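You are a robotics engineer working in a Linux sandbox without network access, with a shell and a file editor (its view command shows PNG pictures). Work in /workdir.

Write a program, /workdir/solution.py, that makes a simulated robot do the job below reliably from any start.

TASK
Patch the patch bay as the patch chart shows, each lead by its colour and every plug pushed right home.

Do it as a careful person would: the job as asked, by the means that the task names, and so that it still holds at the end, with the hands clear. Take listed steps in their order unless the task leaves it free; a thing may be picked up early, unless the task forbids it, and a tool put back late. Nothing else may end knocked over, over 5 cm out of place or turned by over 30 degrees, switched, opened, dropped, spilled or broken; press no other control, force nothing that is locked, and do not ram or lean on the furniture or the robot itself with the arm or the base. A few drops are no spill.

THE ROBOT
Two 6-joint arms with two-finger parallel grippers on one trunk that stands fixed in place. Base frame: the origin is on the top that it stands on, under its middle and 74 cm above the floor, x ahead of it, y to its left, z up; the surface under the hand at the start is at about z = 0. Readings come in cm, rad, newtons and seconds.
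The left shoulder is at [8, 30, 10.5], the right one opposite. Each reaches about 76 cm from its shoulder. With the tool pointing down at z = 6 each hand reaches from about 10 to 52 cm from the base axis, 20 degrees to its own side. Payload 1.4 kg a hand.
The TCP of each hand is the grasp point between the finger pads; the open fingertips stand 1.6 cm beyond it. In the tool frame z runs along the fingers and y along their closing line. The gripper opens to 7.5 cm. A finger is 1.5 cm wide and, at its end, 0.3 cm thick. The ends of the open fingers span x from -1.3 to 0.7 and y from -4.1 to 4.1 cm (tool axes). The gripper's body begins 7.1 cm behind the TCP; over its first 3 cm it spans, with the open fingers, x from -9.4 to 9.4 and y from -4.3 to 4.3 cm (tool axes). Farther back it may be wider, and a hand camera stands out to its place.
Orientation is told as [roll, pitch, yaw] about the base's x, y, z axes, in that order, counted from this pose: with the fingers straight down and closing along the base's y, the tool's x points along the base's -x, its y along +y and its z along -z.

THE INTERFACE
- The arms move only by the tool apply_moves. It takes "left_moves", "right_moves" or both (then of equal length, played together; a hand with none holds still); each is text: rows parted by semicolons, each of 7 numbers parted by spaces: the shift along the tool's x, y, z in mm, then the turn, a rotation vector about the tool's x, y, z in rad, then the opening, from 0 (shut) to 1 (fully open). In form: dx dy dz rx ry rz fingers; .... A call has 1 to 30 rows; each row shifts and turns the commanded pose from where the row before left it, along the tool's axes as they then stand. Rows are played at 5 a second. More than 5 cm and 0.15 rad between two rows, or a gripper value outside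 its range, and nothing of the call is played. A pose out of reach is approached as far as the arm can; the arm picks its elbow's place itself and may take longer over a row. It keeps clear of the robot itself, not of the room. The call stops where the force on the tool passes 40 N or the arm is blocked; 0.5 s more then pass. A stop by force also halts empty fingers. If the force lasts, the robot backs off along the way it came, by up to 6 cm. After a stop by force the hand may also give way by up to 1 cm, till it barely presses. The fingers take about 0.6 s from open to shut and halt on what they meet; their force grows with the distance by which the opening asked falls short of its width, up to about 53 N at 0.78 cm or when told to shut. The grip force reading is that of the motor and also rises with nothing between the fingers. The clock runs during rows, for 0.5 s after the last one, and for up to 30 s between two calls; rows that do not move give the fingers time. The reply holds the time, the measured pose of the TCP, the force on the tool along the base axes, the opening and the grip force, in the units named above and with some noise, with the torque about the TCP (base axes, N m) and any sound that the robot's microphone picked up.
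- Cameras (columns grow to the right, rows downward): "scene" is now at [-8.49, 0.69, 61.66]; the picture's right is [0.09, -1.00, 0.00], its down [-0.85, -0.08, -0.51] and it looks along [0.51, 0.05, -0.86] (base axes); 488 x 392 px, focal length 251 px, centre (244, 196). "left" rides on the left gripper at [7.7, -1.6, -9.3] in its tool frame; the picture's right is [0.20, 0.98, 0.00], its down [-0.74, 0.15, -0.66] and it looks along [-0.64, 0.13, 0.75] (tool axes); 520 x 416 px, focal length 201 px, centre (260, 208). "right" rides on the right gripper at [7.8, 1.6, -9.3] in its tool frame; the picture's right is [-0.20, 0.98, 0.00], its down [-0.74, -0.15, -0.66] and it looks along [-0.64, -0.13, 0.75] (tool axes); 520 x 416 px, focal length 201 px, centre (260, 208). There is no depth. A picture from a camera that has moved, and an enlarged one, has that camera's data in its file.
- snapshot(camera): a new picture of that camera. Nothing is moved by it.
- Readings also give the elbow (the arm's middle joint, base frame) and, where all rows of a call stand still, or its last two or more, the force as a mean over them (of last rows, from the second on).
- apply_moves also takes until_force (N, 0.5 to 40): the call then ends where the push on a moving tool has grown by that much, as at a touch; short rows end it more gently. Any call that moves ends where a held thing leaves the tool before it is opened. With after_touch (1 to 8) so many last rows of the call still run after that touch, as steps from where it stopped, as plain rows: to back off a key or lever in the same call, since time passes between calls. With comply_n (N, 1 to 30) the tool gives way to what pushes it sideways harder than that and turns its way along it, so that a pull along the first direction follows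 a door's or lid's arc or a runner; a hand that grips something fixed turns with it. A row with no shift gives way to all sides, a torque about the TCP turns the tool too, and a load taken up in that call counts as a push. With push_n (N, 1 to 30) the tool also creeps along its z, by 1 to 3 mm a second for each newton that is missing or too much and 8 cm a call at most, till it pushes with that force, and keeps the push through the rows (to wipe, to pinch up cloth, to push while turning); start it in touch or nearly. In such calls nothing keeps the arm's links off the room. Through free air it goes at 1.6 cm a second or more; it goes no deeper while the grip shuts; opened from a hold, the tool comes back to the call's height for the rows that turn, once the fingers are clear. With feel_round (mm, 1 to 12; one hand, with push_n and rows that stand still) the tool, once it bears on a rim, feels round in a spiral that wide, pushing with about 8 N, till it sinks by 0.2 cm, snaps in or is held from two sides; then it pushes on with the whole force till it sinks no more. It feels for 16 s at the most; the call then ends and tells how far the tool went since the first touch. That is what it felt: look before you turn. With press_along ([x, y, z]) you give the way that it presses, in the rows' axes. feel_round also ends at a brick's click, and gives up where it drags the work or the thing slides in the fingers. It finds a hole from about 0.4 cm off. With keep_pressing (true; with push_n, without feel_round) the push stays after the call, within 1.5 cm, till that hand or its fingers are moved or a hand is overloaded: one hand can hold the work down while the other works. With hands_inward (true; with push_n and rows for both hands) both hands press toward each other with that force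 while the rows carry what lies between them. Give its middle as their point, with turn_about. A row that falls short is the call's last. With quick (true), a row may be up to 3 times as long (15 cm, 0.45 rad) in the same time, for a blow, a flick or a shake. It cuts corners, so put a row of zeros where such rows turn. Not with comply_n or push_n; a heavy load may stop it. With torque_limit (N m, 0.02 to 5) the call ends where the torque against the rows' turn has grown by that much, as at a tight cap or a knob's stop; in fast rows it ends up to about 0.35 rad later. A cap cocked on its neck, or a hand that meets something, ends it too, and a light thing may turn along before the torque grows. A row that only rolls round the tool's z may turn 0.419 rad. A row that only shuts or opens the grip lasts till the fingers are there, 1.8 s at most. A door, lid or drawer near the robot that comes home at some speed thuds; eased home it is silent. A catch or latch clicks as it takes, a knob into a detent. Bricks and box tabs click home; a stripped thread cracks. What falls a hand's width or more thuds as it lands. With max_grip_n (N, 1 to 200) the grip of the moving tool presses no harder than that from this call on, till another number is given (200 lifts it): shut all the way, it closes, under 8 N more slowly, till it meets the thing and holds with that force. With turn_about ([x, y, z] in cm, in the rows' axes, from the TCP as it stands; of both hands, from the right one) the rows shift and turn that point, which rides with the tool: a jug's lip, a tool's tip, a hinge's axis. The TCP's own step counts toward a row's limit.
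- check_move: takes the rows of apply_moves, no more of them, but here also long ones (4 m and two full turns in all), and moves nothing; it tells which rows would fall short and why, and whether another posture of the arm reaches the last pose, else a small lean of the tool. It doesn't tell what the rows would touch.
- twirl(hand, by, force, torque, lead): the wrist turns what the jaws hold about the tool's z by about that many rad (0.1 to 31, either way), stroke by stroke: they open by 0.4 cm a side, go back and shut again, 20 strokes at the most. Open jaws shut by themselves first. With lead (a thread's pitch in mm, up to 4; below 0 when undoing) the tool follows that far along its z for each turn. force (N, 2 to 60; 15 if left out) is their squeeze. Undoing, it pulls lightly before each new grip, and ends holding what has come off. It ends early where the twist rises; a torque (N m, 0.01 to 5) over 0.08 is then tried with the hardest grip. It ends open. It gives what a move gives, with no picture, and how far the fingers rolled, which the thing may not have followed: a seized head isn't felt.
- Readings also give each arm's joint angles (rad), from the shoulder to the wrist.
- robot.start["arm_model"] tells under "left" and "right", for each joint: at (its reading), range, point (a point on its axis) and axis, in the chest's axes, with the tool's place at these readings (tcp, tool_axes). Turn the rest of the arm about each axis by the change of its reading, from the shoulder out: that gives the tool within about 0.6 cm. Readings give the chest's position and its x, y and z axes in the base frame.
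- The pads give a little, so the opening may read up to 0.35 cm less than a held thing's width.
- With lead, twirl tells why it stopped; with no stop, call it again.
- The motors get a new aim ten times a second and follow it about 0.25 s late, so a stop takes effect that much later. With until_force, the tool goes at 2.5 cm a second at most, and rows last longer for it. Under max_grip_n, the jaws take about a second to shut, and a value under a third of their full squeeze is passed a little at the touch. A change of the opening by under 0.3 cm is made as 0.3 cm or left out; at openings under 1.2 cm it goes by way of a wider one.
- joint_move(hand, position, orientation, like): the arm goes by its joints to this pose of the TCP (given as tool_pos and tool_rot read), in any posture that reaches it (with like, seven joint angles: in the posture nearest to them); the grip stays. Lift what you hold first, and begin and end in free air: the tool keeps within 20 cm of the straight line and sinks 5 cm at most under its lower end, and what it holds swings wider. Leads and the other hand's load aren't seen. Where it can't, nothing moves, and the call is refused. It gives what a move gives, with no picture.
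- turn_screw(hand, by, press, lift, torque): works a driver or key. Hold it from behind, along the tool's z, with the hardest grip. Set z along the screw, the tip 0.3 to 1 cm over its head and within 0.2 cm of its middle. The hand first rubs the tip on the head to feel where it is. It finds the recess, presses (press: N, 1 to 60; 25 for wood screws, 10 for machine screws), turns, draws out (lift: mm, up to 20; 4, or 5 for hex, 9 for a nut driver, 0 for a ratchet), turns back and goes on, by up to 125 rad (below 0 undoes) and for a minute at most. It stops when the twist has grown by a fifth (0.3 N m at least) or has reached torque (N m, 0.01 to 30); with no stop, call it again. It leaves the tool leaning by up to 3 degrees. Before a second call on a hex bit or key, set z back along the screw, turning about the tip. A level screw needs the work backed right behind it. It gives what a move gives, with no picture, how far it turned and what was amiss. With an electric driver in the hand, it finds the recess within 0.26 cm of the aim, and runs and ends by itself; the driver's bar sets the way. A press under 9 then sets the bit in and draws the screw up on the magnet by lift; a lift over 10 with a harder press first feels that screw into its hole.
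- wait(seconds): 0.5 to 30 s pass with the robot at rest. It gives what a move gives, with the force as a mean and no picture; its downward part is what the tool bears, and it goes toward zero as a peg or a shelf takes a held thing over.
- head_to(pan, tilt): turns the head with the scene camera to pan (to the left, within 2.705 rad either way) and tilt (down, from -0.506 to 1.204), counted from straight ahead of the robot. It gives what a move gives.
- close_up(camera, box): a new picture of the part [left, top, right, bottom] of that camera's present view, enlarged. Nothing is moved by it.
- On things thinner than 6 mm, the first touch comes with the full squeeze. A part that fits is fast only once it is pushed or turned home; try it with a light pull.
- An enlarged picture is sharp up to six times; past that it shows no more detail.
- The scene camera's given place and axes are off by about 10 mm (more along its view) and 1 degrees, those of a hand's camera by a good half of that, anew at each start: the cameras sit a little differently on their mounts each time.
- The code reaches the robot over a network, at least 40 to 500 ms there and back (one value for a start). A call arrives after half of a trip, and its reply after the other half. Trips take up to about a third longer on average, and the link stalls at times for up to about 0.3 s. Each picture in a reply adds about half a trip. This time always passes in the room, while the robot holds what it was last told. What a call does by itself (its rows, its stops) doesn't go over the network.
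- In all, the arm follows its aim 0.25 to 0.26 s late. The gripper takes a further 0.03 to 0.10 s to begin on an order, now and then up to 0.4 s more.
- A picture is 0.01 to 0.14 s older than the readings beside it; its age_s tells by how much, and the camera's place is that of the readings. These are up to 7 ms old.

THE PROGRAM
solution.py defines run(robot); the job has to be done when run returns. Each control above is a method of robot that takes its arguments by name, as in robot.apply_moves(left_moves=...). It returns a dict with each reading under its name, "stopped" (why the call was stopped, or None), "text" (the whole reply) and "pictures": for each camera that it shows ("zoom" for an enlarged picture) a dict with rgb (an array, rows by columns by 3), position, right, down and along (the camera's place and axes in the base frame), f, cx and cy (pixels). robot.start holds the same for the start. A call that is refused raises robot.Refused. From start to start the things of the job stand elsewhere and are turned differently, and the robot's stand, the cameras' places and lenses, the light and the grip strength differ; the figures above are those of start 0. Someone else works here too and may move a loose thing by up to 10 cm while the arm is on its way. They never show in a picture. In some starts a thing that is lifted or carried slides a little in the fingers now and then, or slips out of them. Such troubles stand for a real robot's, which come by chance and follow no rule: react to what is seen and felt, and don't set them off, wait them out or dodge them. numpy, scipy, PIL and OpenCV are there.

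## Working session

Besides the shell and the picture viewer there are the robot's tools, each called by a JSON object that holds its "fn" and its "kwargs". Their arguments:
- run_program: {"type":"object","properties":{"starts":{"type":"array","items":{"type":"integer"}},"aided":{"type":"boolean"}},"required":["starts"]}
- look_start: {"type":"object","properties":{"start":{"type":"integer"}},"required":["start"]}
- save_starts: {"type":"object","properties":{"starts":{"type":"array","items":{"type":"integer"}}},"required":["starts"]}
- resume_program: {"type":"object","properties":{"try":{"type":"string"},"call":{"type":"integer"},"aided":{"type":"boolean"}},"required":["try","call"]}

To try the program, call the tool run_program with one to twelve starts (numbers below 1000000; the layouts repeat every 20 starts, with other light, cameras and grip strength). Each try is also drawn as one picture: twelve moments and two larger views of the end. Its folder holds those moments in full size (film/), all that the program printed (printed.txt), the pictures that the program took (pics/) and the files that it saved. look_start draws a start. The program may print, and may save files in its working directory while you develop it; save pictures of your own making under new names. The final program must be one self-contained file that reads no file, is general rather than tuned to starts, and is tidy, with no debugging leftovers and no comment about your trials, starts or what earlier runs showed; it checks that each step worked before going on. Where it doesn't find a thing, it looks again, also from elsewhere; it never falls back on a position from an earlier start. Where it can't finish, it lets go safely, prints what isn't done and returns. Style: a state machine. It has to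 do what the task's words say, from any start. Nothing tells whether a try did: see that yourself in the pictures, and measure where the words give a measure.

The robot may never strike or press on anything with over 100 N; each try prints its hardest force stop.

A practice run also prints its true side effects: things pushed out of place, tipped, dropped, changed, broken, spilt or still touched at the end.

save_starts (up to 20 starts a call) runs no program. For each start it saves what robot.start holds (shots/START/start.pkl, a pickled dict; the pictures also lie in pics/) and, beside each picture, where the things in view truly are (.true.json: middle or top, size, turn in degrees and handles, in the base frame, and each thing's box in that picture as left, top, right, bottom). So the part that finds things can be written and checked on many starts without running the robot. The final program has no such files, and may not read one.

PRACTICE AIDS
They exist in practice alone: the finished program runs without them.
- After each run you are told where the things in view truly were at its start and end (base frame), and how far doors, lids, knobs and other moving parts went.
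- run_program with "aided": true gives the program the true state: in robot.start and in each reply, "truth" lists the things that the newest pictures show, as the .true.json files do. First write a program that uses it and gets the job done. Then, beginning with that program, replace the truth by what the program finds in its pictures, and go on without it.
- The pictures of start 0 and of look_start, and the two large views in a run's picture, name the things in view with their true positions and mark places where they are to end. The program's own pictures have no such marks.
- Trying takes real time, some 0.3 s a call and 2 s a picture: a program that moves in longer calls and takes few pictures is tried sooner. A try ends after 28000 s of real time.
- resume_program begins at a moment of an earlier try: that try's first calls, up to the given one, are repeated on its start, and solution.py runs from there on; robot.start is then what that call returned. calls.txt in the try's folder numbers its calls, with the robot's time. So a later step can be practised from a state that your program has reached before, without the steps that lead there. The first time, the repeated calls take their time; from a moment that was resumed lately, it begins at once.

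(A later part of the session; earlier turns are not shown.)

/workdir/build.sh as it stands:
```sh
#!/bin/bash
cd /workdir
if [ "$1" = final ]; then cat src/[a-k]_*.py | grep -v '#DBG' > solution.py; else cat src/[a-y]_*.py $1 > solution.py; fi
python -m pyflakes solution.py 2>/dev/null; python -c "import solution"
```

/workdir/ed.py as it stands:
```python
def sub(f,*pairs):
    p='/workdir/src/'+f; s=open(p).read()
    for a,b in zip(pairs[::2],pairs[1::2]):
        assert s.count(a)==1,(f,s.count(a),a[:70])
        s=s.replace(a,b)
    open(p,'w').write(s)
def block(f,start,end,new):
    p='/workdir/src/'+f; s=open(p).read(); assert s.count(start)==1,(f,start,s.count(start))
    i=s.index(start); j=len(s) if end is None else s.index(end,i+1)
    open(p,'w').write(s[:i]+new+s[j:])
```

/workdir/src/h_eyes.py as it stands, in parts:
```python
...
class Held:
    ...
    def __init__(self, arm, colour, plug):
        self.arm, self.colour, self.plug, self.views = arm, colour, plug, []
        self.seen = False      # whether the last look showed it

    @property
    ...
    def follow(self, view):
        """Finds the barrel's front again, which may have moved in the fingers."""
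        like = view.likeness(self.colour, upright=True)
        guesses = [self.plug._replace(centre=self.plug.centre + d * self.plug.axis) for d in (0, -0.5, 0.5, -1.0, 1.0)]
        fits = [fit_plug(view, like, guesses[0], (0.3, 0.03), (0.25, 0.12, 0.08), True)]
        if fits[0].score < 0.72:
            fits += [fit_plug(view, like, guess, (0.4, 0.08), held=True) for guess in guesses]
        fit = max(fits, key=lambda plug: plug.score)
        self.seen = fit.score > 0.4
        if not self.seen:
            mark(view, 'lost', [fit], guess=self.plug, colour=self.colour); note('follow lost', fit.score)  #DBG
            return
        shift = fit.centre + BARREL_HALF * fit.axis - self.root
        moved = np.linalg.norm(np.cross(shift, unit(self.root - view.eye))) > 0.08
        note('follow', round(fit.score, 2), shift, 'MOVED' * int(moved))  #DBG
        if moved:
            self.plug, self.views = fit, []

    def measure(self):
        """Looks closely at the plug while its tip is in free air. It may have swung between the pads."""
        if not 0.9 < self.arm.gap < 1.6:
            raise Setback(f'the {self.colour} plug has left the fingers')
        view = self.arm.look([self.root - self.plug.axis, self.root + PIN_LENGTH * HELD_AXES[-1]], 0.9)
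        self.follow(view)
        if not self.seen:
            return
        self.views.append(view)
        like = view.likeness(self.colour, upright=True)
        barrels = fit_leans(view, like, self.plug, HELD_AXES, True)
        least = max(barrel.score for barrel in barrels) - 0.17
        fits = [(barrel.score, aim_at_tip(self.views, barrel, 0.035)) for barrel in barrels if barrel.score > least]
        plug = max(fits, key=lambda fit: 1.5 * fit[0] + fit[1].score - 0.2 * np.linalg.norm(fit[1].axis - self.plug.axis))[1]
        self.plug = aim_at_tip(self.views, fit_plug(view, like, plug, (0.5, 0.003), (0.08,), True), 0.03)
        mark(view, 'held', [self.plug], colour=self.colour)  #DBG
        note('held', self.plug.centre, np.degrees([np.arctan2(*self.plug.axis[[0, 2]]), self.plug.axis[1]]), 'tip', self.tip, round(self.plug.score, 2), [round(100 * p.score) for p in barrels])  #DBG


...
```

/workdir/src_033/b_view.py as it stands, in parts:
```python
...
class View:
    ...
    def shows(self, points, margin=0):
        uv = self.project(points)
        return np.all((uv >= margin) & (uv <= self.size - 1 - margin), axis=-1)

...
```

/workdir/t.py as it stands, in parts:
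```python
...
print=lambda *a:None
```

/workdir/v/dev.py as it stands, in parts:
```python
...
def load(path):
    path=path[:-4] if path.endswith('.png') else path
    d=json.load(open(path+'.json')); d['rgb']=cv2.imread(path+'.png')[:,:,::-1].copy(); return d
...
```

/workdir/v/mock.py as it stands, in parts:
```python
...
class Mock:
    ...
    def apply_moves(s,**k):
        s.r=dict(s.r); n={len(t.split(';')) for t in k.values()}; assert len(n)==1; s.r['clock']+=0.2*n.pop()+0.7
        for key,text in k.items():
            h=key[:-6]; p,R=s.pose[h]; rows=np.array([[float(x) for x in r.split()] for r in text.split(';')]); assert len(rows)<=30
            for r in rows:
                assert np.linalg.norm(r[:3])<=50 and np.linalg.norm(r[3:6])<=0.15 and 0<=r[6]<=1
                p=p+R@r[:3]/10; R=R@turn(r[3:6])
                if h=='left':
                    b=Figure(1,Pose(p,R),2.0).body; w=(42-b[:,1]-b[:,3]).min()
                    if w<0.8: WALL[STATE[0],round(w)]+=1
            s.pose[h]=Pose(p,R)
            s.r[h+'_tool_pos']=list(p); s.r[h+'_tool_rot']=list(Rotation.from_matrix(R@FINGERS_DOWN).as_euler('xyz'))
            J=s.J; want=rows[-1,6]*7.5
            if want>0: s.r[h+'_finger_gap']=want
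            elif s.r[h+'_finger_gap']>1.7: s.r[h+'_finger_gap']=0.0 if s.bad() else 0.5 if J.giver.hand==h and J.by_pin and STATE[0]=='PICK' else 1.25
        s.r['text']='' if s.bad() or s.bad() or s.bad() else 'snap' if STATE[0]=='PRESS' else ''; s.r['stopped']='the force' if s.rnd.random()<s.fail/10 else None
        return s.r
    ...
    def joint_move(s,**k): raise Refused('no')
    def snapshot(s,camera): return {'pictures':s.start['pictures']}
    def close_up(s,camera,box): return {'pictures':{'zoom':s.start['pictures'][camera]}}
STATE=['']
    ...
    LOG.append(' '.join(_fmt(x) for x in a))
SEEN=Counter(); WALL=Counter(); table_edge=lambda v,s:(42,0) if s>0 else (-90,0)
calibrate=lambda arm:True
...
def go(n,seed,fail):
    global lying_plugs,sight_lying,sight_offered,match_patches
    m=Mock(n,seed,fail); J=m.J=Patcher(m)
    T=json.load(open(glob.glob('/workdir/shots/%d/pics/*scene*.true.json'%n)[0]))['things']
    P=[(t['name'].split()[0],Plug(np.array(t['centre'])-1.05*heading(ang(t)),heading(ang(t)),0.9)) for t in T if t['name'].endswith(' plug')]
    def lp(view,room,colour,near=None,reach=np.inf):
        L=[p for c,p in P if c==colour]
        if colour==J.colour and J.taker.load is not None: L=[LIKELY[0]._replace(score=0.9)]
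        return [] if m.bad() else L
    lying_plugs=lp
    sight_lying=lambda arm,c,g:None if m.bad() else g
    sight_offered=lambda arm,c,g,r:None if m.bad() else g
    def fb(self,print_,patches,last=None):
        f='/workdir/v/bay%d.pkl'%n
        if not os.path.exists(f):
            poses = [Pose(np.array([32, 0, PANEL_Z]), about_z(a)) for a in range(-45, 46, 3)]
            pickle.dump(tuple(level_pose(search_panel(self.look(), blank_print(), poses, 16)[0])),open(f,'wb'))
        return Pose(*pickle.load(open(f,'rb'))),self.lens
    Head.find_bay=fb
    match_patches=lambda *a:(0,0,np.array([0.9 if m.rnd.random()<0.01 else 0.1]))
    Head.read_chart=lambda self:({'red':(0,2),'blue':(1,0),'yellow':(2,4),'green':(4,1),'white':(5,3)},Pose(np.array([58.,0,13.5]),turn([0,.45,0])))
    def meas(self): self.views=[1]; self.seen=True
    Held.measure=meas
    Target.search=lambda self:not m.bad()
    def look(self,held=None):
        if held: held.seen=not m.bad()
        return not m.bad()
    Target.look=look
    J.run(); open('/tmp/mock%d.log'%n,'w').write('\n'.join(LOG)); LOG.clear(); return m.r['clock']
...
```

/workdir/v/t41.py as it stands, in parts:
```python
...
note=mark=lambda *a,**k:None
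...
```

```bash
cd /workdir && cat > /tmp/e2.py <<'E'
from ed import *
sub('h_eyes.py',"        self.seen = False      # whether the last look showed it\n","",
'''"""Finds the barrel's front again, which may have moved in the fingers."""''','''"""Finds the barrel's front again, which may have moved in the fingers. Tells whether it shows."""''',
'''        self.seen = fit.score > 0.4
        if not self.seen:
''','''        if fit.score < 0.4:
''','''note('follow lost', fit.score)  #DBG
            return
''','''note('follow lost', fit.score)  #DBG
            return False
''','''            self.plug, self.views = fit, []
''','''            self.plug, self.views = fit, []
        return True
''','''        self.follow(view)
        if not self.seen:
''','''        if not self.follow(view):
''')
E
PYTHONPATH=. python3 /tmp/e2.py; sed -i "s/self.views=\[1\]; self.seen=True/self.views=[1]/; s/        if held: held.seen=not m.bad()/        pass/; s/def snapshot(s,camera): return {/def snapshot(s,camera): return {'text':'',/; s/def close_up(s,camera,box): return {/def close_up(s,camera,box): return {'text':'',/" v/mock.py
(timeout 560 python3 v/mock.py "[6,1,7,15]" 0.0 > /tmp/m1.txt 2>&1 &  timeout 560 python3 v/mock.py "[9,3,4]" 0.08 > /tmp/m2.txt 2>&1; wait); cat /tmp/m1.txt /tmp/m2.txt; python3 v/t41.py | sed -n '2p;4p;7,8p;10p'
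```

```text
6 1780 166s Not done: red in back jack 1, red in front jack 3, blue in back jack 2, blue in front jack 1, white in back jack 6, white in front jack 4 [('AIM: there is no room for both hands', 14), ('SEARCH: no white plug is in view and within reach', 14), ('The yellow plug has come out of its jack.', 2)]
1 1268 65s Not done: green in back jack 5, green in front jack 2 [('The red plug has come out of its jack.', 2), ('The yellow plug has come out of its jack.', 1)]
7 1408 92s Not done: blue in back jack 2, blue in front jack 1, white in back jack 6, white in front jack 4 [('SEARCH: no white plug is in view and within reach', 14)]
15 1343 152s All leads are patched. [('APPROACH: the green plug lies where the right hand cannot ta', 11), ('APPROACH: the yellow plug lies where the right hand cannot t', 11), ('The white plug has come out of its jack.', 1)]
Counter({'APPROACH': 154, 'SURVEY': 149, 'PICK': 132, 'SHIFT': 88, 'RECOVER': 64, 'AIM': 49, 'OFFER': 41, 'TAKE': 41, 'DRAW': 38, 'ENTER': 35, 'PRESS': 35, 'RELEASE': 35, 'SEARCH': 28, 'SET_UP': 4, 'FREE': 4, 'REVISIT': 1, 'PULL': 1})
wall Counter({('AIM', 0): 15, ('ENTER', 0): 7, ('RELEASE', 1): 4, ('AIM', 1): 3, ('AIM', -2): 3, ('AIM', -4): 3, ('AIM', -1): 2, ('AIM', -3): 2, ('ENTER', 1): 2, ('PRESS', 0): 2, ('PRESS', 1): 1, ('OFFER', 0): 1, ('OFFER', 1): 1})
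[[ 1.13  2.06  6.56 11.26 11.51]
 [16.42 18.04 19.56 24.89 25.67]]
9 1412 134s Not done: red in back jack 1, red in front jack 3, white in back jack 6, white in front jack 4 [('SEARCH: no white plug is in view and within reach', 14), ("PICK: the red plug isn't under the hand", 3), ("Chart (back jack, front jack): {'red': (1, 3), 'blue': (2, 1", 1), ("TAKE: the left hand doesn't get round the yellow plug", 1)]
3 757 43s All leads are patched. [("PICK: the red plug isn't under the hand", 1), ('TAKE: a move was cut short: the force', 1), ('DRAW: a move was cut short: the force', 1)]
4 822 42s All leads are patched. [("PICK: the red plug isn't under the hand", 1), ("TAKE: the right hand doesn't get round the red plug", 1), ('TAKE: a move was cut short: the force', 1), ('ENTER: a move was cut short: the force', 1)]
Counter({'SURVEY': 59, 'APPROACH': 57, 'PICK': 55, 'RECOVER': 30, 'OFFER': 29, 'TAKE': 29, 'AIM': 28, 'ENTER': 27, 'PRESS': 26, 'RELEASE': 26, 'SHIFT': 23, 'DRAW': 16, 'SEARCH': 14, 'SET_UP': 4, 'FREE': 3})
wall Counter({('TAKE', 1): 8, ('AIM', -1): 7, ('TAKE', 0): 1, ('AIM', 0): 1, ('AIM', 1): 1})
[[ 0.13  1.83  7.41 11.47 12.15]
 [16.7  18.06 19.18 25.58 26.42]]
 1 [39. -4.]  -6  |r l 11.8 0.83 14.0 r 11.1 0.69 13.9 |b l 11.8 0.84 14.3 r 11.8 0.66 14.6 |y l 11.7 0.72 13.9 r 11.8 0.81 12.2 |g l -0.0 0.50 15.2 r 11.8 0.75 13.9 |w l-12.3 0.13 13.4 r 11.8 0.87 12.5
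 3 [38. -0.]  12  |r l 11.8 0.75 13.0 r 10.3 0.63 14.2 |b l 11.8 0.82 13.4 r 11.8 0.75 12.1 |y l 11.7 0.67 14.8 r 11.8 0.83 12.9 |g l 11.0 0.70 12.9 r 11.8 0.83 12.8 |w l -4.0 0.33 13.9 r 11.8 0.92 14.6
 6 [25. 10.]  15  |r l 10.8 0.59  4.1 r -2.6 0.45  2.1 |b l  5.1 0.35  2.5 r 10.8 0.66  4.8 |y l 11.8 0.67  3.6 r 11.8 0.71  4.5 |g l  9.5 0.49  4.4 r 11.7 0.69  2.9 |w l 11.8 0.68  4.8 r 11.8 0.80  2.7
 7 [39.  0.] -15  |r l 11.8 0.92 14.7 r -4.2 0.38 14.3 |b l 11.8 0.91 11.4 r  9.3 0.58 17.8 |y l 11.8 0.84 13.0 r 11.7 0.69 12.6 |g l 11.8 0.78 12.9 r 11.6 0.69 15.1 |w l 10.6 0.65 14.7 r 11.8 0.72 13.0
 9 [29.  7.]  12  |r l 11.8 0.77  5.2 r -0.6 0.50  5.3 |b l 11.6 0.66  5.1 r 11.5 0.71  7.2 |y l 11.8 0.72  6.4 r 11.8 0.75  8.1 |g l 11.8 0.76  6.8 r 11.8 0.69  5.6 |w l 11.8 0.70  6.7 r 11.8 0.83  6.3
```

```bash
cd /workdir && for d in runs/0[23]*; do e=$(grep -h "^edges" $d/log.txt 2>/dev/null | head -1); [ -n "$e" ] && echo "$(( ${d##*start} % 20 )) $e"; done | sort -n | awk '!s[$1]++'; grep -n "no room for both" -B6 /tmp/mock6.log | head -30
```

```text
0 edges ((47.75 -0.00) (-90.00 0.00))
1 edges ((41.50 -0.00) (-90.00 0.00))
2 edges ((47.50 -0.00) (-90.00 0.00))
3 edges ((47.50 -0.00) (-90.00 0.00))
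4 edges ((42.25 -0.00) (-90.00 0.00)) board [58.06  0.57 13.5 ] [ 0.9  -0.02 -0.43]
5 edges ((42.00 -0.00) (-90.00 0.00)) board [55.26 -6.27 13.5 ] [ 0.9  -0.08 -0.43]
6 edges ((57.57 0.02) (-90.00 0.00)) board [53.3  10.85 13.5 ] [ 0.9  -0.02 -0.43]
9 edges ((51.82 0.02) (-90.00 0.00)) board [58.79 -2.79 13.5 ] [ 0.89  0.11 -0.43]
10 edges ((47.07 0.02) (-90.00 0.00)) board [56.6   6.81 13.5 ] [ 0.9   0.05 -0.43]
11 edges ((46.75 -0.00) (-37.39 -0.04)) board [57.58  0.66 13.5 ] [ 0.9  -0.05 -0.43]
12 edges ((48.18 -0.02) (-61.00 -0.00)) board [57.24  1.   13.5 ] [ 0.9  -0.   -0.43]
13 edges ((47.18 -0.02) (-60.64 -0.04))
14 edges ((47.75 -0.00) (-60.50 -0.00)) board [58.14 -0.96 13.5 ] [ 0.9   0.06 -0.43]
15 edges ((42.32 0.02) (-90.00 0.00)) board [57.71  0.34 13.5 ] [ 0.9   0.08 -0.43]
16 edges ((42.00 -0.00) (-90.00 0.00)) board [59.95 -0.54 13.5 ] [ 0.9  -0.03 -0.43]
231-grasp True -2.10 left [ 11.32 -11.2    1.58] [-0.2  -0.03 -0.98] 2.20 bias [0. 0. 0.]
232-hover (((0.00 0.00 0.00) 130 0.90))
233-===== PICK blue (0 2) 581.00
234-grasp True -2.10 left [ 11.32 -11.2    1.58] [-0.2  -0.03 -0.98] 2.20 bias [0. 0. 0.]
235-grasp True -2.10 left [ 11.32 -11.2    1.58] [-0.2  -0.03 -0.98] 2.20 bias [0. 0. 0.]
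236-===== AIM blue (0 2) 587.00
237:SETBACK AIM there is no room for both hands
238-===== RECOVER blue (0 1) 587.00
239-===== AIM blue (0 1) 588.80
240:SETBACK AIM there is no room for both hands
241-===== RECOVER blue (0 1) 588.80
242-===== AIM blue (0 1) 590.60
243:SETBACK AIM there is no room for both hands
244-===== RECOVER blue (0 1) 590.60
245-===== AIM blue (0 1) 592.40
246:SETBACK AIM there is no room for both hands
247-===== RECOVER blue (0 1) 592.40
248-===== AIM blue (0 1) 594.20
249:SETBACK AIM there is no room for both hands
--
326-grasp True -2.30 left [ 11.14 -11.23   1.6 ] [ 0.  0. -1.] 2.20 bias [0. 0. 0.]
327-hover (((0.00 0.00 0.00) 130 0.90))
328-===== PICK blue (0 2) 815.80
329-grasp True -2.30 left [ 11.14 -11.23   1.6 ] [ 0.  0. -1.] 2.20 bias [0. 0. 0.]
330-grasp True -2.30 left [ 11.14 -11.23   1.6 ] [ 0.  0. -1.] 2.20 bias [0. 0. 0.]
331-===== AIM blue (0 2) 821.80
332:SETBACK AIM there is no room for both hands
333-===== RECOVER blue (0 1) 821.80
334-===== AIM blue (0 1) 823.60
335:SETBACK AIM there is no room for both hands
```

```bash
cd /workdir && python3 - <<'E'
s=open('v/mock.py').read()
s=s.replace("table_edge=lambda v,s:(42,0) if s>0 else (-90,0)","WY=[42]; table_edge=lambda v,s:(WY[0],0) if s>0 else (-90,0)")
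s=s.replace("w=(42-b[:,1]","w=(WY[0]-b[:,1]")
s=s.replace("    m=Mock(n,seed,fail);","    WY[0]={1:41.5,4:42,5:42,15:42,16:42,6:57.5,9:52}.get(n,47.5)\n    m=Mock(n,seed,fail);")
s=s.replace("0.9 if m.rnd.random()<0.01 else 0.1","0.9 if m.rnd.random()<0.1*fail else 0.1")
open('v/mock.py','w').write(s)
E
(timeout 570 python3 v/mock.py "[6,7,8,17,18]" 0.0 > /tmp/m1.txt 2>&1 &  timeout 570 python3 v/mock.py "[9,1,19,11,16]" 0.0 > /tmp/m2.txt 2>&1; wait); cat /tmp/m1.txt /tmp/m2.txt; python3 - <<'E'
import json,glob
for n in (6,7):
    T=json.load(open(glob.glob('/workdir/shots/%d/pics/*scene*.true.json'%n)[0]))['things']
    print([ (t['name'],t['centre'],[v for k,v in t.items() if 'turn' in k or 'yaw' in k]) for t in T if t['name'].endswith(' plug')])
E
```

```text
6 1201 57s Not done: red in back jack 1, red in front jack 3 []
7 1408 60s Not done: blue in back jack 2, blue in front jack 1, white in back jack 6, white in front jack 4 [('SEARCH: no white plug is in view and within reach', 14)]
8 1097 27s Not done: red in back jack 1, red in front jack 3 []
17 1403 46s Not done: blue in back jack 2, blue in front jack 1, white in back jack 6, white in front jack 4 [('SEARCH: no white plug is in view and within reach', 14), ('APPROACH: the yellow plug lies where the right hand cannot t', 1), ('APPROACH: the red plug lies where the left hand cannot take ', 1), ('APPROACH: the green plug lies where the right hand cannot ta', 1)]
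18 1093 27s Not done: white in back jack 6, white in front jack 4 []
Counter({'SURVEY': 194, 'APPROACH': 182, 'PICK': 179, 'SHIFT': 143, 'OFFER': 36, 'TAKE': 36, 'AIM': 36, 'ENTER': 36, 'PRESS': 36, 'RELEASE': 36, 'RECOVER': 31, 'SEARCH': 28, 'DRAW': 21, 'SET_UP': 5, 'FREE': 3})
wall Counter()
[[-0.3   0.19  7.09 10.98 11.32]
 [17.35 18.3  19.36 26.12 26.49]]
9 1162 61s Not done: red in back jack 1, red in front jack 3 []
1 1110 41s Not done: green in back jack 5, green in front jack 2 []
19 959 30s Not done: white in back jack 6, white in front jack 4 [('SEARCH: no white plug is in view and within reach', 14)]
11 1080 31s Not done: white in back jack 6, white in front jack 4 []
16 1085 33s Not done: white in back jack 6, white in front jack 4 []
Counter({'APPROACH': 154, 'PICK': 154, 'SURVEY': 153, 'SHIFT': 114, 'OFFER': 40, 'TAKE': 40, 'AIM': 40, 'ENTER': 40, 'PRESS': 40, 'RELEASE': 40, 'DRAW': 20, 'SEARCH': 14, 'RECOVER': 14, 'SET_UP': 5, 'FREE': 2})
wall Counter()
[[ 0.38  1.12  7.31 11.42 11.51]
 [17.89 18.45 19.48 25.71 27.15]]
[('red plug', [28.3, 33.1, 0.7], [-94.0]), ('red plug', [27.7, 28.8, 0.7], [-92.0]), ('blue plug', [30.5, 41.9, 0.7], [-111.0]), ('blue plug', [29.1, 37.7, 0.7], [-110.0]), ('yellow plug', [20.5, -8.4, 0.7], [-71.0]), ('yellow plug', [21.9, -12.5, 0.7], [-71.0]), ('green plug', [28.5, -19.7, 0.7], [-110.0]), ('green plug', [27.0, -23.8, 0.7], [-110.0]), ('white plug', [22.7, 50.2, 0.7], [-106.0])]
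[('red plug', [18.7, 15.2, 0.7], [-97.0]), ('red plug', [18.1, 10.8, 0.7], [-97.0]), ('blue plug', [23.8, 33.1, 0.7], [-95.0]), ('blue plug', [23.3, 28.7, 0.7], [-96.0]), ('yellow plug', [22.6, -7.5, 0.7], [-110.0]), ('yellow plug', [21.1, -11.6, 0.7], [-110.0]), ('green plug', [39.0, -25.4, 0.7], [-80.0]), ('green plug', [39.8, -29.7, 0.7], [-80.0])]
```

```bash
cd /workdir && ./build.sh t.py && wc -l solution.py && cat t.py && python -c "import ast;ast.parse(open('solution.py').read())"
```

```text
2476 solution.py
_survey=Patcher.survey
def _s(self):
    if len(self.room.seated)>=10 and not self.proud: return _survey(self)
    if sum(self.setbacks.values())>=LIMIT or self.link.readings['clock']>CLOCK:
        for arm in self.arms.values(): self.park(arm)
        return State.DONE
    return _survey(self)
Patcher.survey=_s
_recover=Patcher.recover
def _r(self):
    if sum(self.setbacks.values())>=LIMIT or self.link.readings['clock']>CLOCK: return State.DONE
    return _recover(self)
Patcher.recover=_r
LIMIT,CLOCK=14,1800
print=lambda *a:None
```

{"fn": "run_program", "kwargs": {"starts": [106,107,118,119]}}

```text
start 106: the program ran to its end; ended at 1542 s after 1117 calls; force stops 1, the hardest at 45 N; side effects: none; picture: runs/040_start106/film.png
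truly, at the start (base frame, cm): red lead middle [39.4, 30.5, 0.4]; red plug middle [28.3, 33.1, 0.7], turned -94.0 degrees; red plug middle [27.7, 28.8, 0.7], turned -92.0 degrees; blue lead middle [40.5, 35.7, 0.5]; blue plug middle [30.5, 41.9, 0.7], turned -111.0 degrees; blue plug middle [29.1, 37.7, 0.7], turned -110.0 degrees; yellow lead middle [32.0, -6.7, 0.3]; yellow plug middle [20.5, -8.4, 0.7], turned -71.0 degrees; yellow plug middle [21.9, -12.5, 0.7], turned -71.0 degrees; green lead middle [38.7, -24.8, 0.3]; green plug middle [28.5, -19.7, 0.7], turned -110.0 degrees; green plug middle [27.0, -23.8, 0.7], turned -110.0 degrees; white lead middle [33.1, 44.9, 0.3]; white plug middle [22.7, 50.2, 0.7], turned -106.0 degrees; tailpiece middle [38.1, -29.0, 0.7], turned -90.0 degrees; pickup ring middle [37.7, -35.3, 0.5], turned -90.0 degrees
truly, at the end (base frame, cm): red lead middle [20.6, 16.7, 11.3]; red plug middle [24.2, 20.8, 6.4], turned 150.0 degrees; red plug middle [21.4, 11.8, 6.5], turned 137.0 degrees; blue lead middle [20.8, 16.6, 9.1]; blue plug middle [19.3, 19.5, 6.4], turned -151.0 degrees; blue plug middle [25.2, 16.9, 6.4], turned 4.0 degrees; yellow lead middle [28.8, 8.6, 8.7]; yellow plug middle [23.3, 4.0, 6.4], turned 133.0 degrees; yellow plug middle [26.2, 13.0, 6.4], turned 78.0 degrees; green lead middle [25.6, 9.7, 8.5]; green plug middle [28.2, 5.3, 6.4], turned -149.0 degrees; green plug middle [20.3, 15.7, 6.4], turned 60.0 degrees; white lead middle [27.5, 4.4, 9.3]; white plug middle [22.4, 7.9, 6.4], turned 84.0 degrees; white plug middle [29.2, 1.4, 6.4], turned 112.0 degrees; guitar bridge middle [25.5, -29.0, 0.7], turned -90.0 degrees

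start 107: the program ran to its end; ended at 1374 s after 928 calls; force stops 0; side effects: none; picture: runs/040_start107/film.png
truly, at the start (base frame, cm): red lead middle [29.3, 14.7, 0.3]; red plug middle [18.7, 15.2, 0.7], turned -97.0 degrees; red plug middle [18.1, 10.8, 0.7], turned -97.0 degrees; blue lead middle [34.9, 29.8, 0.3]; blue plug middle [23.8, 33.1, 0.7], turned -95.0 degrees; blue plug middle [23.3, 28.7, 0.7], turned -96.0 degrees; yellow lead middle [31.4, -15.4, 0.3]; yellow plug middle [22.6, -7.5, 0.7], turned -110.0 degrees; yellow plug middle [21.1, -11.6, 0.7], turned -110.0 degrees; green lead middle [50.6, -25.6, 0.3]; green plug middle [39.0, -25.4, 0.7], turned -80.0 degrees; green plug middle [39.8, -29.7, 0.7], turned -80.0 degrees; white lead middle [29.3, 40.8, 0.3]; tailpiece middle [43.1, -39.0, 0.7], turned -90.0 degrees; guitar bridge middle [30.5, -39.0, 0.7], turned -90.0 degrees; pickup ring middle [42.7, -45.3, 0.5], turned -90.0 degrees
truly, at the end (base frame, cm): red lead middle [39.4, 8.1, 9.2]; red plug middle [43.2, 9.6, 6.4], turned 35.0 degrees; red plug middle [36.3, 3.1, 6.4], turned 171.0 degrees; blue lead middle [45.3, 9.9, 13.8]; blue plug middle [38.4, 10.8, 6.4], turned 36.0 degrees; blue plug middle [42.2, 5.7, 6.4], turned -13.0 degrees; yellow lead middle [42.1, -2.3, 10.3]; yellow plug middle [34.3, -4.7, 6.4], turned 131.0 degrees; yellow plug middle [41.2, 1.8, 6.4], turned 171.0 degrees; green lead middle [38.1, -1.4, 9.5]; green plug middle [39.2, -5.9, 6.4], turned -82.0 degrees; green plug middle [37.3, 6.9, 6.4], turned 53.0 degrees; white lead middle [40.5, -4.8, 13.3]; white plug middle [38.2, -9.8, 6.4], turned 67.0 degrees; white plug middle [35.3, -0.8, 6.4], turned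 -165.0 degrees; guitar bridge middle [30.5, -39.0, 0.7], turned -90.0 degrees

start 118: the program ran to its end; ended at 1108 s after 783 calls; force stops 1, the hardest at 40 N; side effects: none; picture: runs/040_start118/film.png
truly, at the start (base frame, cm): red lead middle [45.9, 21.2, 0.9]; red plug middle [39.3, 25.8, 0.7], turned -91.0 degrees; red plug middle [39.3, 21.4, 0.7], turned -91.0 degrees; blue lead middle [27.1, 17.2, 0.3]; blue plug middle [16.9, 20.6, 0.7], turned -113.0 degrees; blue plug middle [15.2, 16.6, 0.7], turned -113.0 degrees; yellow lead middle [45.0, -25.2, 0.3]; yellow plug middle [36.1, -17.7, 0.7], turned -120.0 degrees; yellow plug middle [34.0, -21.5, 0.7], turned -120.0 degrees; green lead middle [36.3, -25.3, 1.0]; green plug middle [24.9, -26.7, 0.7], turned -72.0 degrees; green plug middle [26.2, -30.9, 0.7], turned -72.0 degrees; white lead middle [28.4, 38.9, 0.3]; tailpiece middle [43.1, -39.0, 0.7], turned -90.0 degrees; guitar bridge middle [30.5, -39.0, 0.7], turned -90.0 degrees; pickup ring middle [42.7, -45.3, 0.5], turned -90.0 degrees
truly, at the end (base frame, cm): red lead middle [36.1, 8.0, 12.2]; red plug middle [31.2, 3.0, 6.4], turned 131.0 degrees; red plug middle [33.7, 12.1, 6.4], turned 127.0 degrees; blue lead middle [32.0, 7.9, 8.6]; blue plug middle [34.9, 8.2, 6.4], turned -177.0 degrees; blue plug middle [28.9, 10.6, 6.4], turned 178.0 degrees; yellow lead middle [33.9, 0.0, 9.2]; yellow plug middle [36.0, 4.4, 6.4], turned 79.0 degrees; yellow plug middle [33.5, -4.7, 6.4], turned 111.0 degrees; green lead middle [34.5, 1.7, 9.9]; green plug middle [38.3, -3.3, 6.4], turned 125.0 degrees; green plug middle [30.1, 6.8, 6.4], turned 75.0 degrees; white lead middle [36.4, -5.7, 9.4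]; white plug middle [39.5, -7.1, 6.4], turned 133.0 degrees; white plug middle [32.4, -0.9, 6.4], turned -135.0 degrees; guitar bridge middle [30.5, -39.0, 0.7], turned -90.0 degrees

start 119: the program ran to its end; ended at 1318 s after 951 calls; force stops 0; side effects: none; picture: runs/040_start119/film.png
truly, at the start (base frame, cm): red lead middle [42.8, 22.8, 0.3]; red plug middle [31.2, 21.8, 0.7], turned -74.0 degrees; red plug middle [32.4, 17.5, 0.7], turned -74.0 degrees; blue lead middle [43.9, 31.3, 0.3]; blue plug middle [32.3, 32.3, 0.7], turned -84.0 degrees; blue plug middle [32.8, 28.0, 0.7], turned -84.0 degrees; yellow lead middle [30.4, -7.9, 0.3]; yellow plug middle [18.9, -9.9, 0.7], turned -69.0 degrees; yellow plug middle [20.5, -14.0, 0.7], turned -69.0 degrees; green lead middle [50.4, -28.7, 0.3]; green plug middle [40.9, -25.9, 0.7], turned -94.0 degrees; green plug middle [40.6, -30.3, 0.7], turned -94.0 degrees; white lead middle [33.4, 36.4, 0.3]; tailpiece middle [43.1, -39.0, 0.7], turned -90.0 degrees; guitar bridge middle [30.5, -39.0, 0.7], turned -90.0 degrees; pickup ring middle [42.7, -45.3, 0.5], turned -90.0 degrees
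truly, at the end (base frame, cm): red lead middle [37.3, 7.0, 8.8]; red plug middle [34.7, 1.0, 6.4], turned 119.0 degrees; red plug middle [38.0, 9.8, 6.4], turned 164.0 degrees; blue lead middle [36.6, 6.2, 9.6]; blue plug middle [38.8, 5.9, 6.4], turned 98.0 degrees; blue plug middle [33.1, 8.8, 6.4], turned -112.0 degrees; yellow lead middle [38.3, -0.1, 8.9]; yellow plug middle [36.2, -6.9, 6.4], turned 62.0 degrees; yellow plug middle [39.6, 1.9, 6.4], turned 165.0 degrees; green lead middle [37.5, 0.9, 9.3]; green plug middle [41.2, -5.9, 6.4], turned -87.0 degrees; green plug middle [33.9, 4.9, 6.4], turned 89.0 degrees; white lead middle [39.5, -5.1, 10.1]; white plug middle [41.9, -9.8, 6.4], turned 101.0 degrees; white plug middle [35.5, -2.9, 6.4], turned -144.0 degrees; guitar bridge middle [30.5, -39.0, 0.7], turned -90.0 degrees
```

```bash
cd /workdir && python sm.py 040 2>&1 | cut -c1-260 | head -150
```

```text
## 040_start106
 t14 #6 yellow OF TA DR
 t92 #14 yellow AI02#19 EN..... PR 14:2.04 18s:3.01 OK 3.04 OF TA AI14#35 EN.... PR 14:2.05 18s:3.01 OK 3.02
 t215 #46 green OF TA DR
 t288 #55 green AI11#60 EN.... PR 14:1.95 18s:3.10 OK 3.03 OF TA AI04#75 EN........ PR 14:2.02 18s:3.10 OK 3.00
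 t406 #91 blue OF TA DR
 t474 #100 blue AI01#109 EN........................ !!#139 ENTER the blue plug doesn't find its jack AI01#143 EN........................ !!#173 ENTER the blue plug doesn't find its jack
 t694 #177 blue OF TA DR
 t763 #187 blue AI01#192 EN....... PR 14:2.00 18s:3.06 OK 2.99 OF !!#202 OFFER a move was cut short: stopped in row 13 (left hand): the force on the tool passed its  OF TA !!#209 TAKE the right hand doesn't get round the blue plug OF TA <stalled> AI10#228 EN..
 t1018 #253 white OF TA DR
 t1083 #261 white AI05#268 EN.... PR 14:1.84 18s:3.07 OK 2.64 OF TA AI13#283 EN.... PR 14:2.00 18s:3.00 OK 3.01
 t1205 #294 red SH
 t1242 #300 red OF TA DR
 t1301 #308 red AI00#313 EN....... PR 14:2.14 18s:3.04 OK 2.94 OF TA AI12#332 EN.... PR 14:1.98 18:2.64 22:2.65 REG PR 14:2.71 18:2.64 22:2.67 24:2.72 PU !!#345 PULL the red plug doesn't go home AI12#349 EN............... PR 14:1.96 18:2.65 22:2.64 REG PR 14:2
 seated 10
## 040_start107
 t14 #6 yellow FR(0.24) SH
 t76 #12 red FR(0.58) SH
 t123 #17 yellow OF TA DR
 t212 #28 yellow AI14#33 EN.... PR 14:0.68 18:0.67 PU !!#39 PULL the yellow plug doesn't go home AI14#43 EN..... PR 14:1.94 18s:2.99 OK 2.99 OF TA AI02#59 EN.... PR 14:2.05 18s:3.07 OK 3.00
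 t374 #70 red OF TA DR
 t438 #78 red AI00#83 EN....... PR 14:1.93 18s:3.01 OK 3.07 OF TA AI12#102 EN.... PR 14:2.06 18s:3.03 OK 3.03
 t559 #113 green OF TA DR
 t622 #121 green AI11#126 EN........ PR 14:2.06 18s:3.09 OK 3.08 OF TA AI04#146 EN.......................................... !!#209 ENTER the green plug doesn't find its jack AI04#213 EN....... PR 14:2.14 18s:3.03 OK 2.97
 t927 #229 white OF TA DR
 t1011 #243 white AI05#248 EN.... PR 14:2.10 18s:3.02 OK 3.06 OF TA AI13#264 EN................... PR 14:1.90 18s:3.03 OK 2.98
 t1176 #294 blue SH
 t1201 #299 blue OF TA DR
 t1261 #308 blue AI10#313 EN.... PR 14:2.08 18s:2.43 OK 1.83 OF TA AI01#330 EN.... PR 14:2.04 18s:3.01 OK 2.95
 seated 10
## 040_start118
 t13 #6 blue FR(0.25) SH
 t63 #11 blue OF TA DR
 t138 #20 blue AI01#25 EN.... PR 14:2.08 18s:3.03 OK 3.02 OF TA AI10#40 EN.... PR 14:1.94 18s:3.04 OK 3.03
 t261 #51 yellow OF TA DR
 t329 #60 yellow AI02#65 EN.... PR 14:2.10 18s:3.03 OK 3.02 OF TA AI14#81 EN.... PR 14:2.03 18s:3.02 OK 3.02
 t435 #92 red OF TA DR
 t503 #101 red AI12#106 EN.... PR 14:1.95 18s:3.04 OK 3.04 OF TA AI00#122 EN....................... PR 14:2.31 18s:3.57 OK 3.03
 t673 #162 green OF TA DR
 t735 #171 green AI11#176 EN.... PR 14:2.09 18s:3.00 OK 3.00 OF TA AI04#193 EN............. PR 14:2.12 18:2.97 22:2.99 REG PR 14:2.76 18s:3.01 OK 2.87
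 t893 #220 white SH
 t925 #226 white OF TA DR
 t989 #235 white AI05#240 EN.... PR 14:1.89 18s:2.64 OK 2.94 OF TA AI13#255 EN...... PR 14:2.00 18s:2.99 OK 3.04
 seated 10
## 040_start119
 t13 #6 yellow FR(0.29) SH
 t60 #11 red OF TA DR
 t130 #19 red !!#18 APPROACH the red plug lies where the left hand cannot take it DR
 t158 #21 red AI12#26 EN.... PR 14:1.95 18s:3.04 OK 3.01 OF TA AI00#43 EN....... PR 14:1.96 18s:3.00 OK 2.99
 t294 #57 yellow OF TA DR
 t354 #65 yellow !!#64 APPROACH the yellow plug lies where the right hand cannot take it DR
 t380 #67 yellow AI02#72 EN.............. PR 14:2.05 18s:3.02 OK 3.02 OF TA AI14#103 EN...... PR 14:2.07 18s:3.02 OK 3.02
 t520 #116 green OF TA DR
 t602 #131 green AI11#136 EN.... PR 14:2.04 18s:3.10 OK 3.10 OF TA AI04#158 EN.............. PR 14s:3.05 OK 2.98
 t757 #184 blue OF TA DR
 t823 #193 blue AI01#198 EN........... PR 14:2.87 18:2.59 22:2.20 REG PR 14:3.12 18:3.29 22:3.04 PU !!#223 PULL the blue plug doesn't go home AI01#227 EN............................. PR 14:1.94 18:2.68 22:2.85 REG PR 14s:2.65 OK 2.51 OF TA AI10#286 EN.... PR 1
 t1114 #297 white OF TA DR
 t1177 #305 white AI05#310 EN.... PR 14:2.02 18s:3.10 OK 3.13 OF TA AI13#326 EN.............. PR 14:1.94 18s:3.10 OK 2.94
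 seated 10
```

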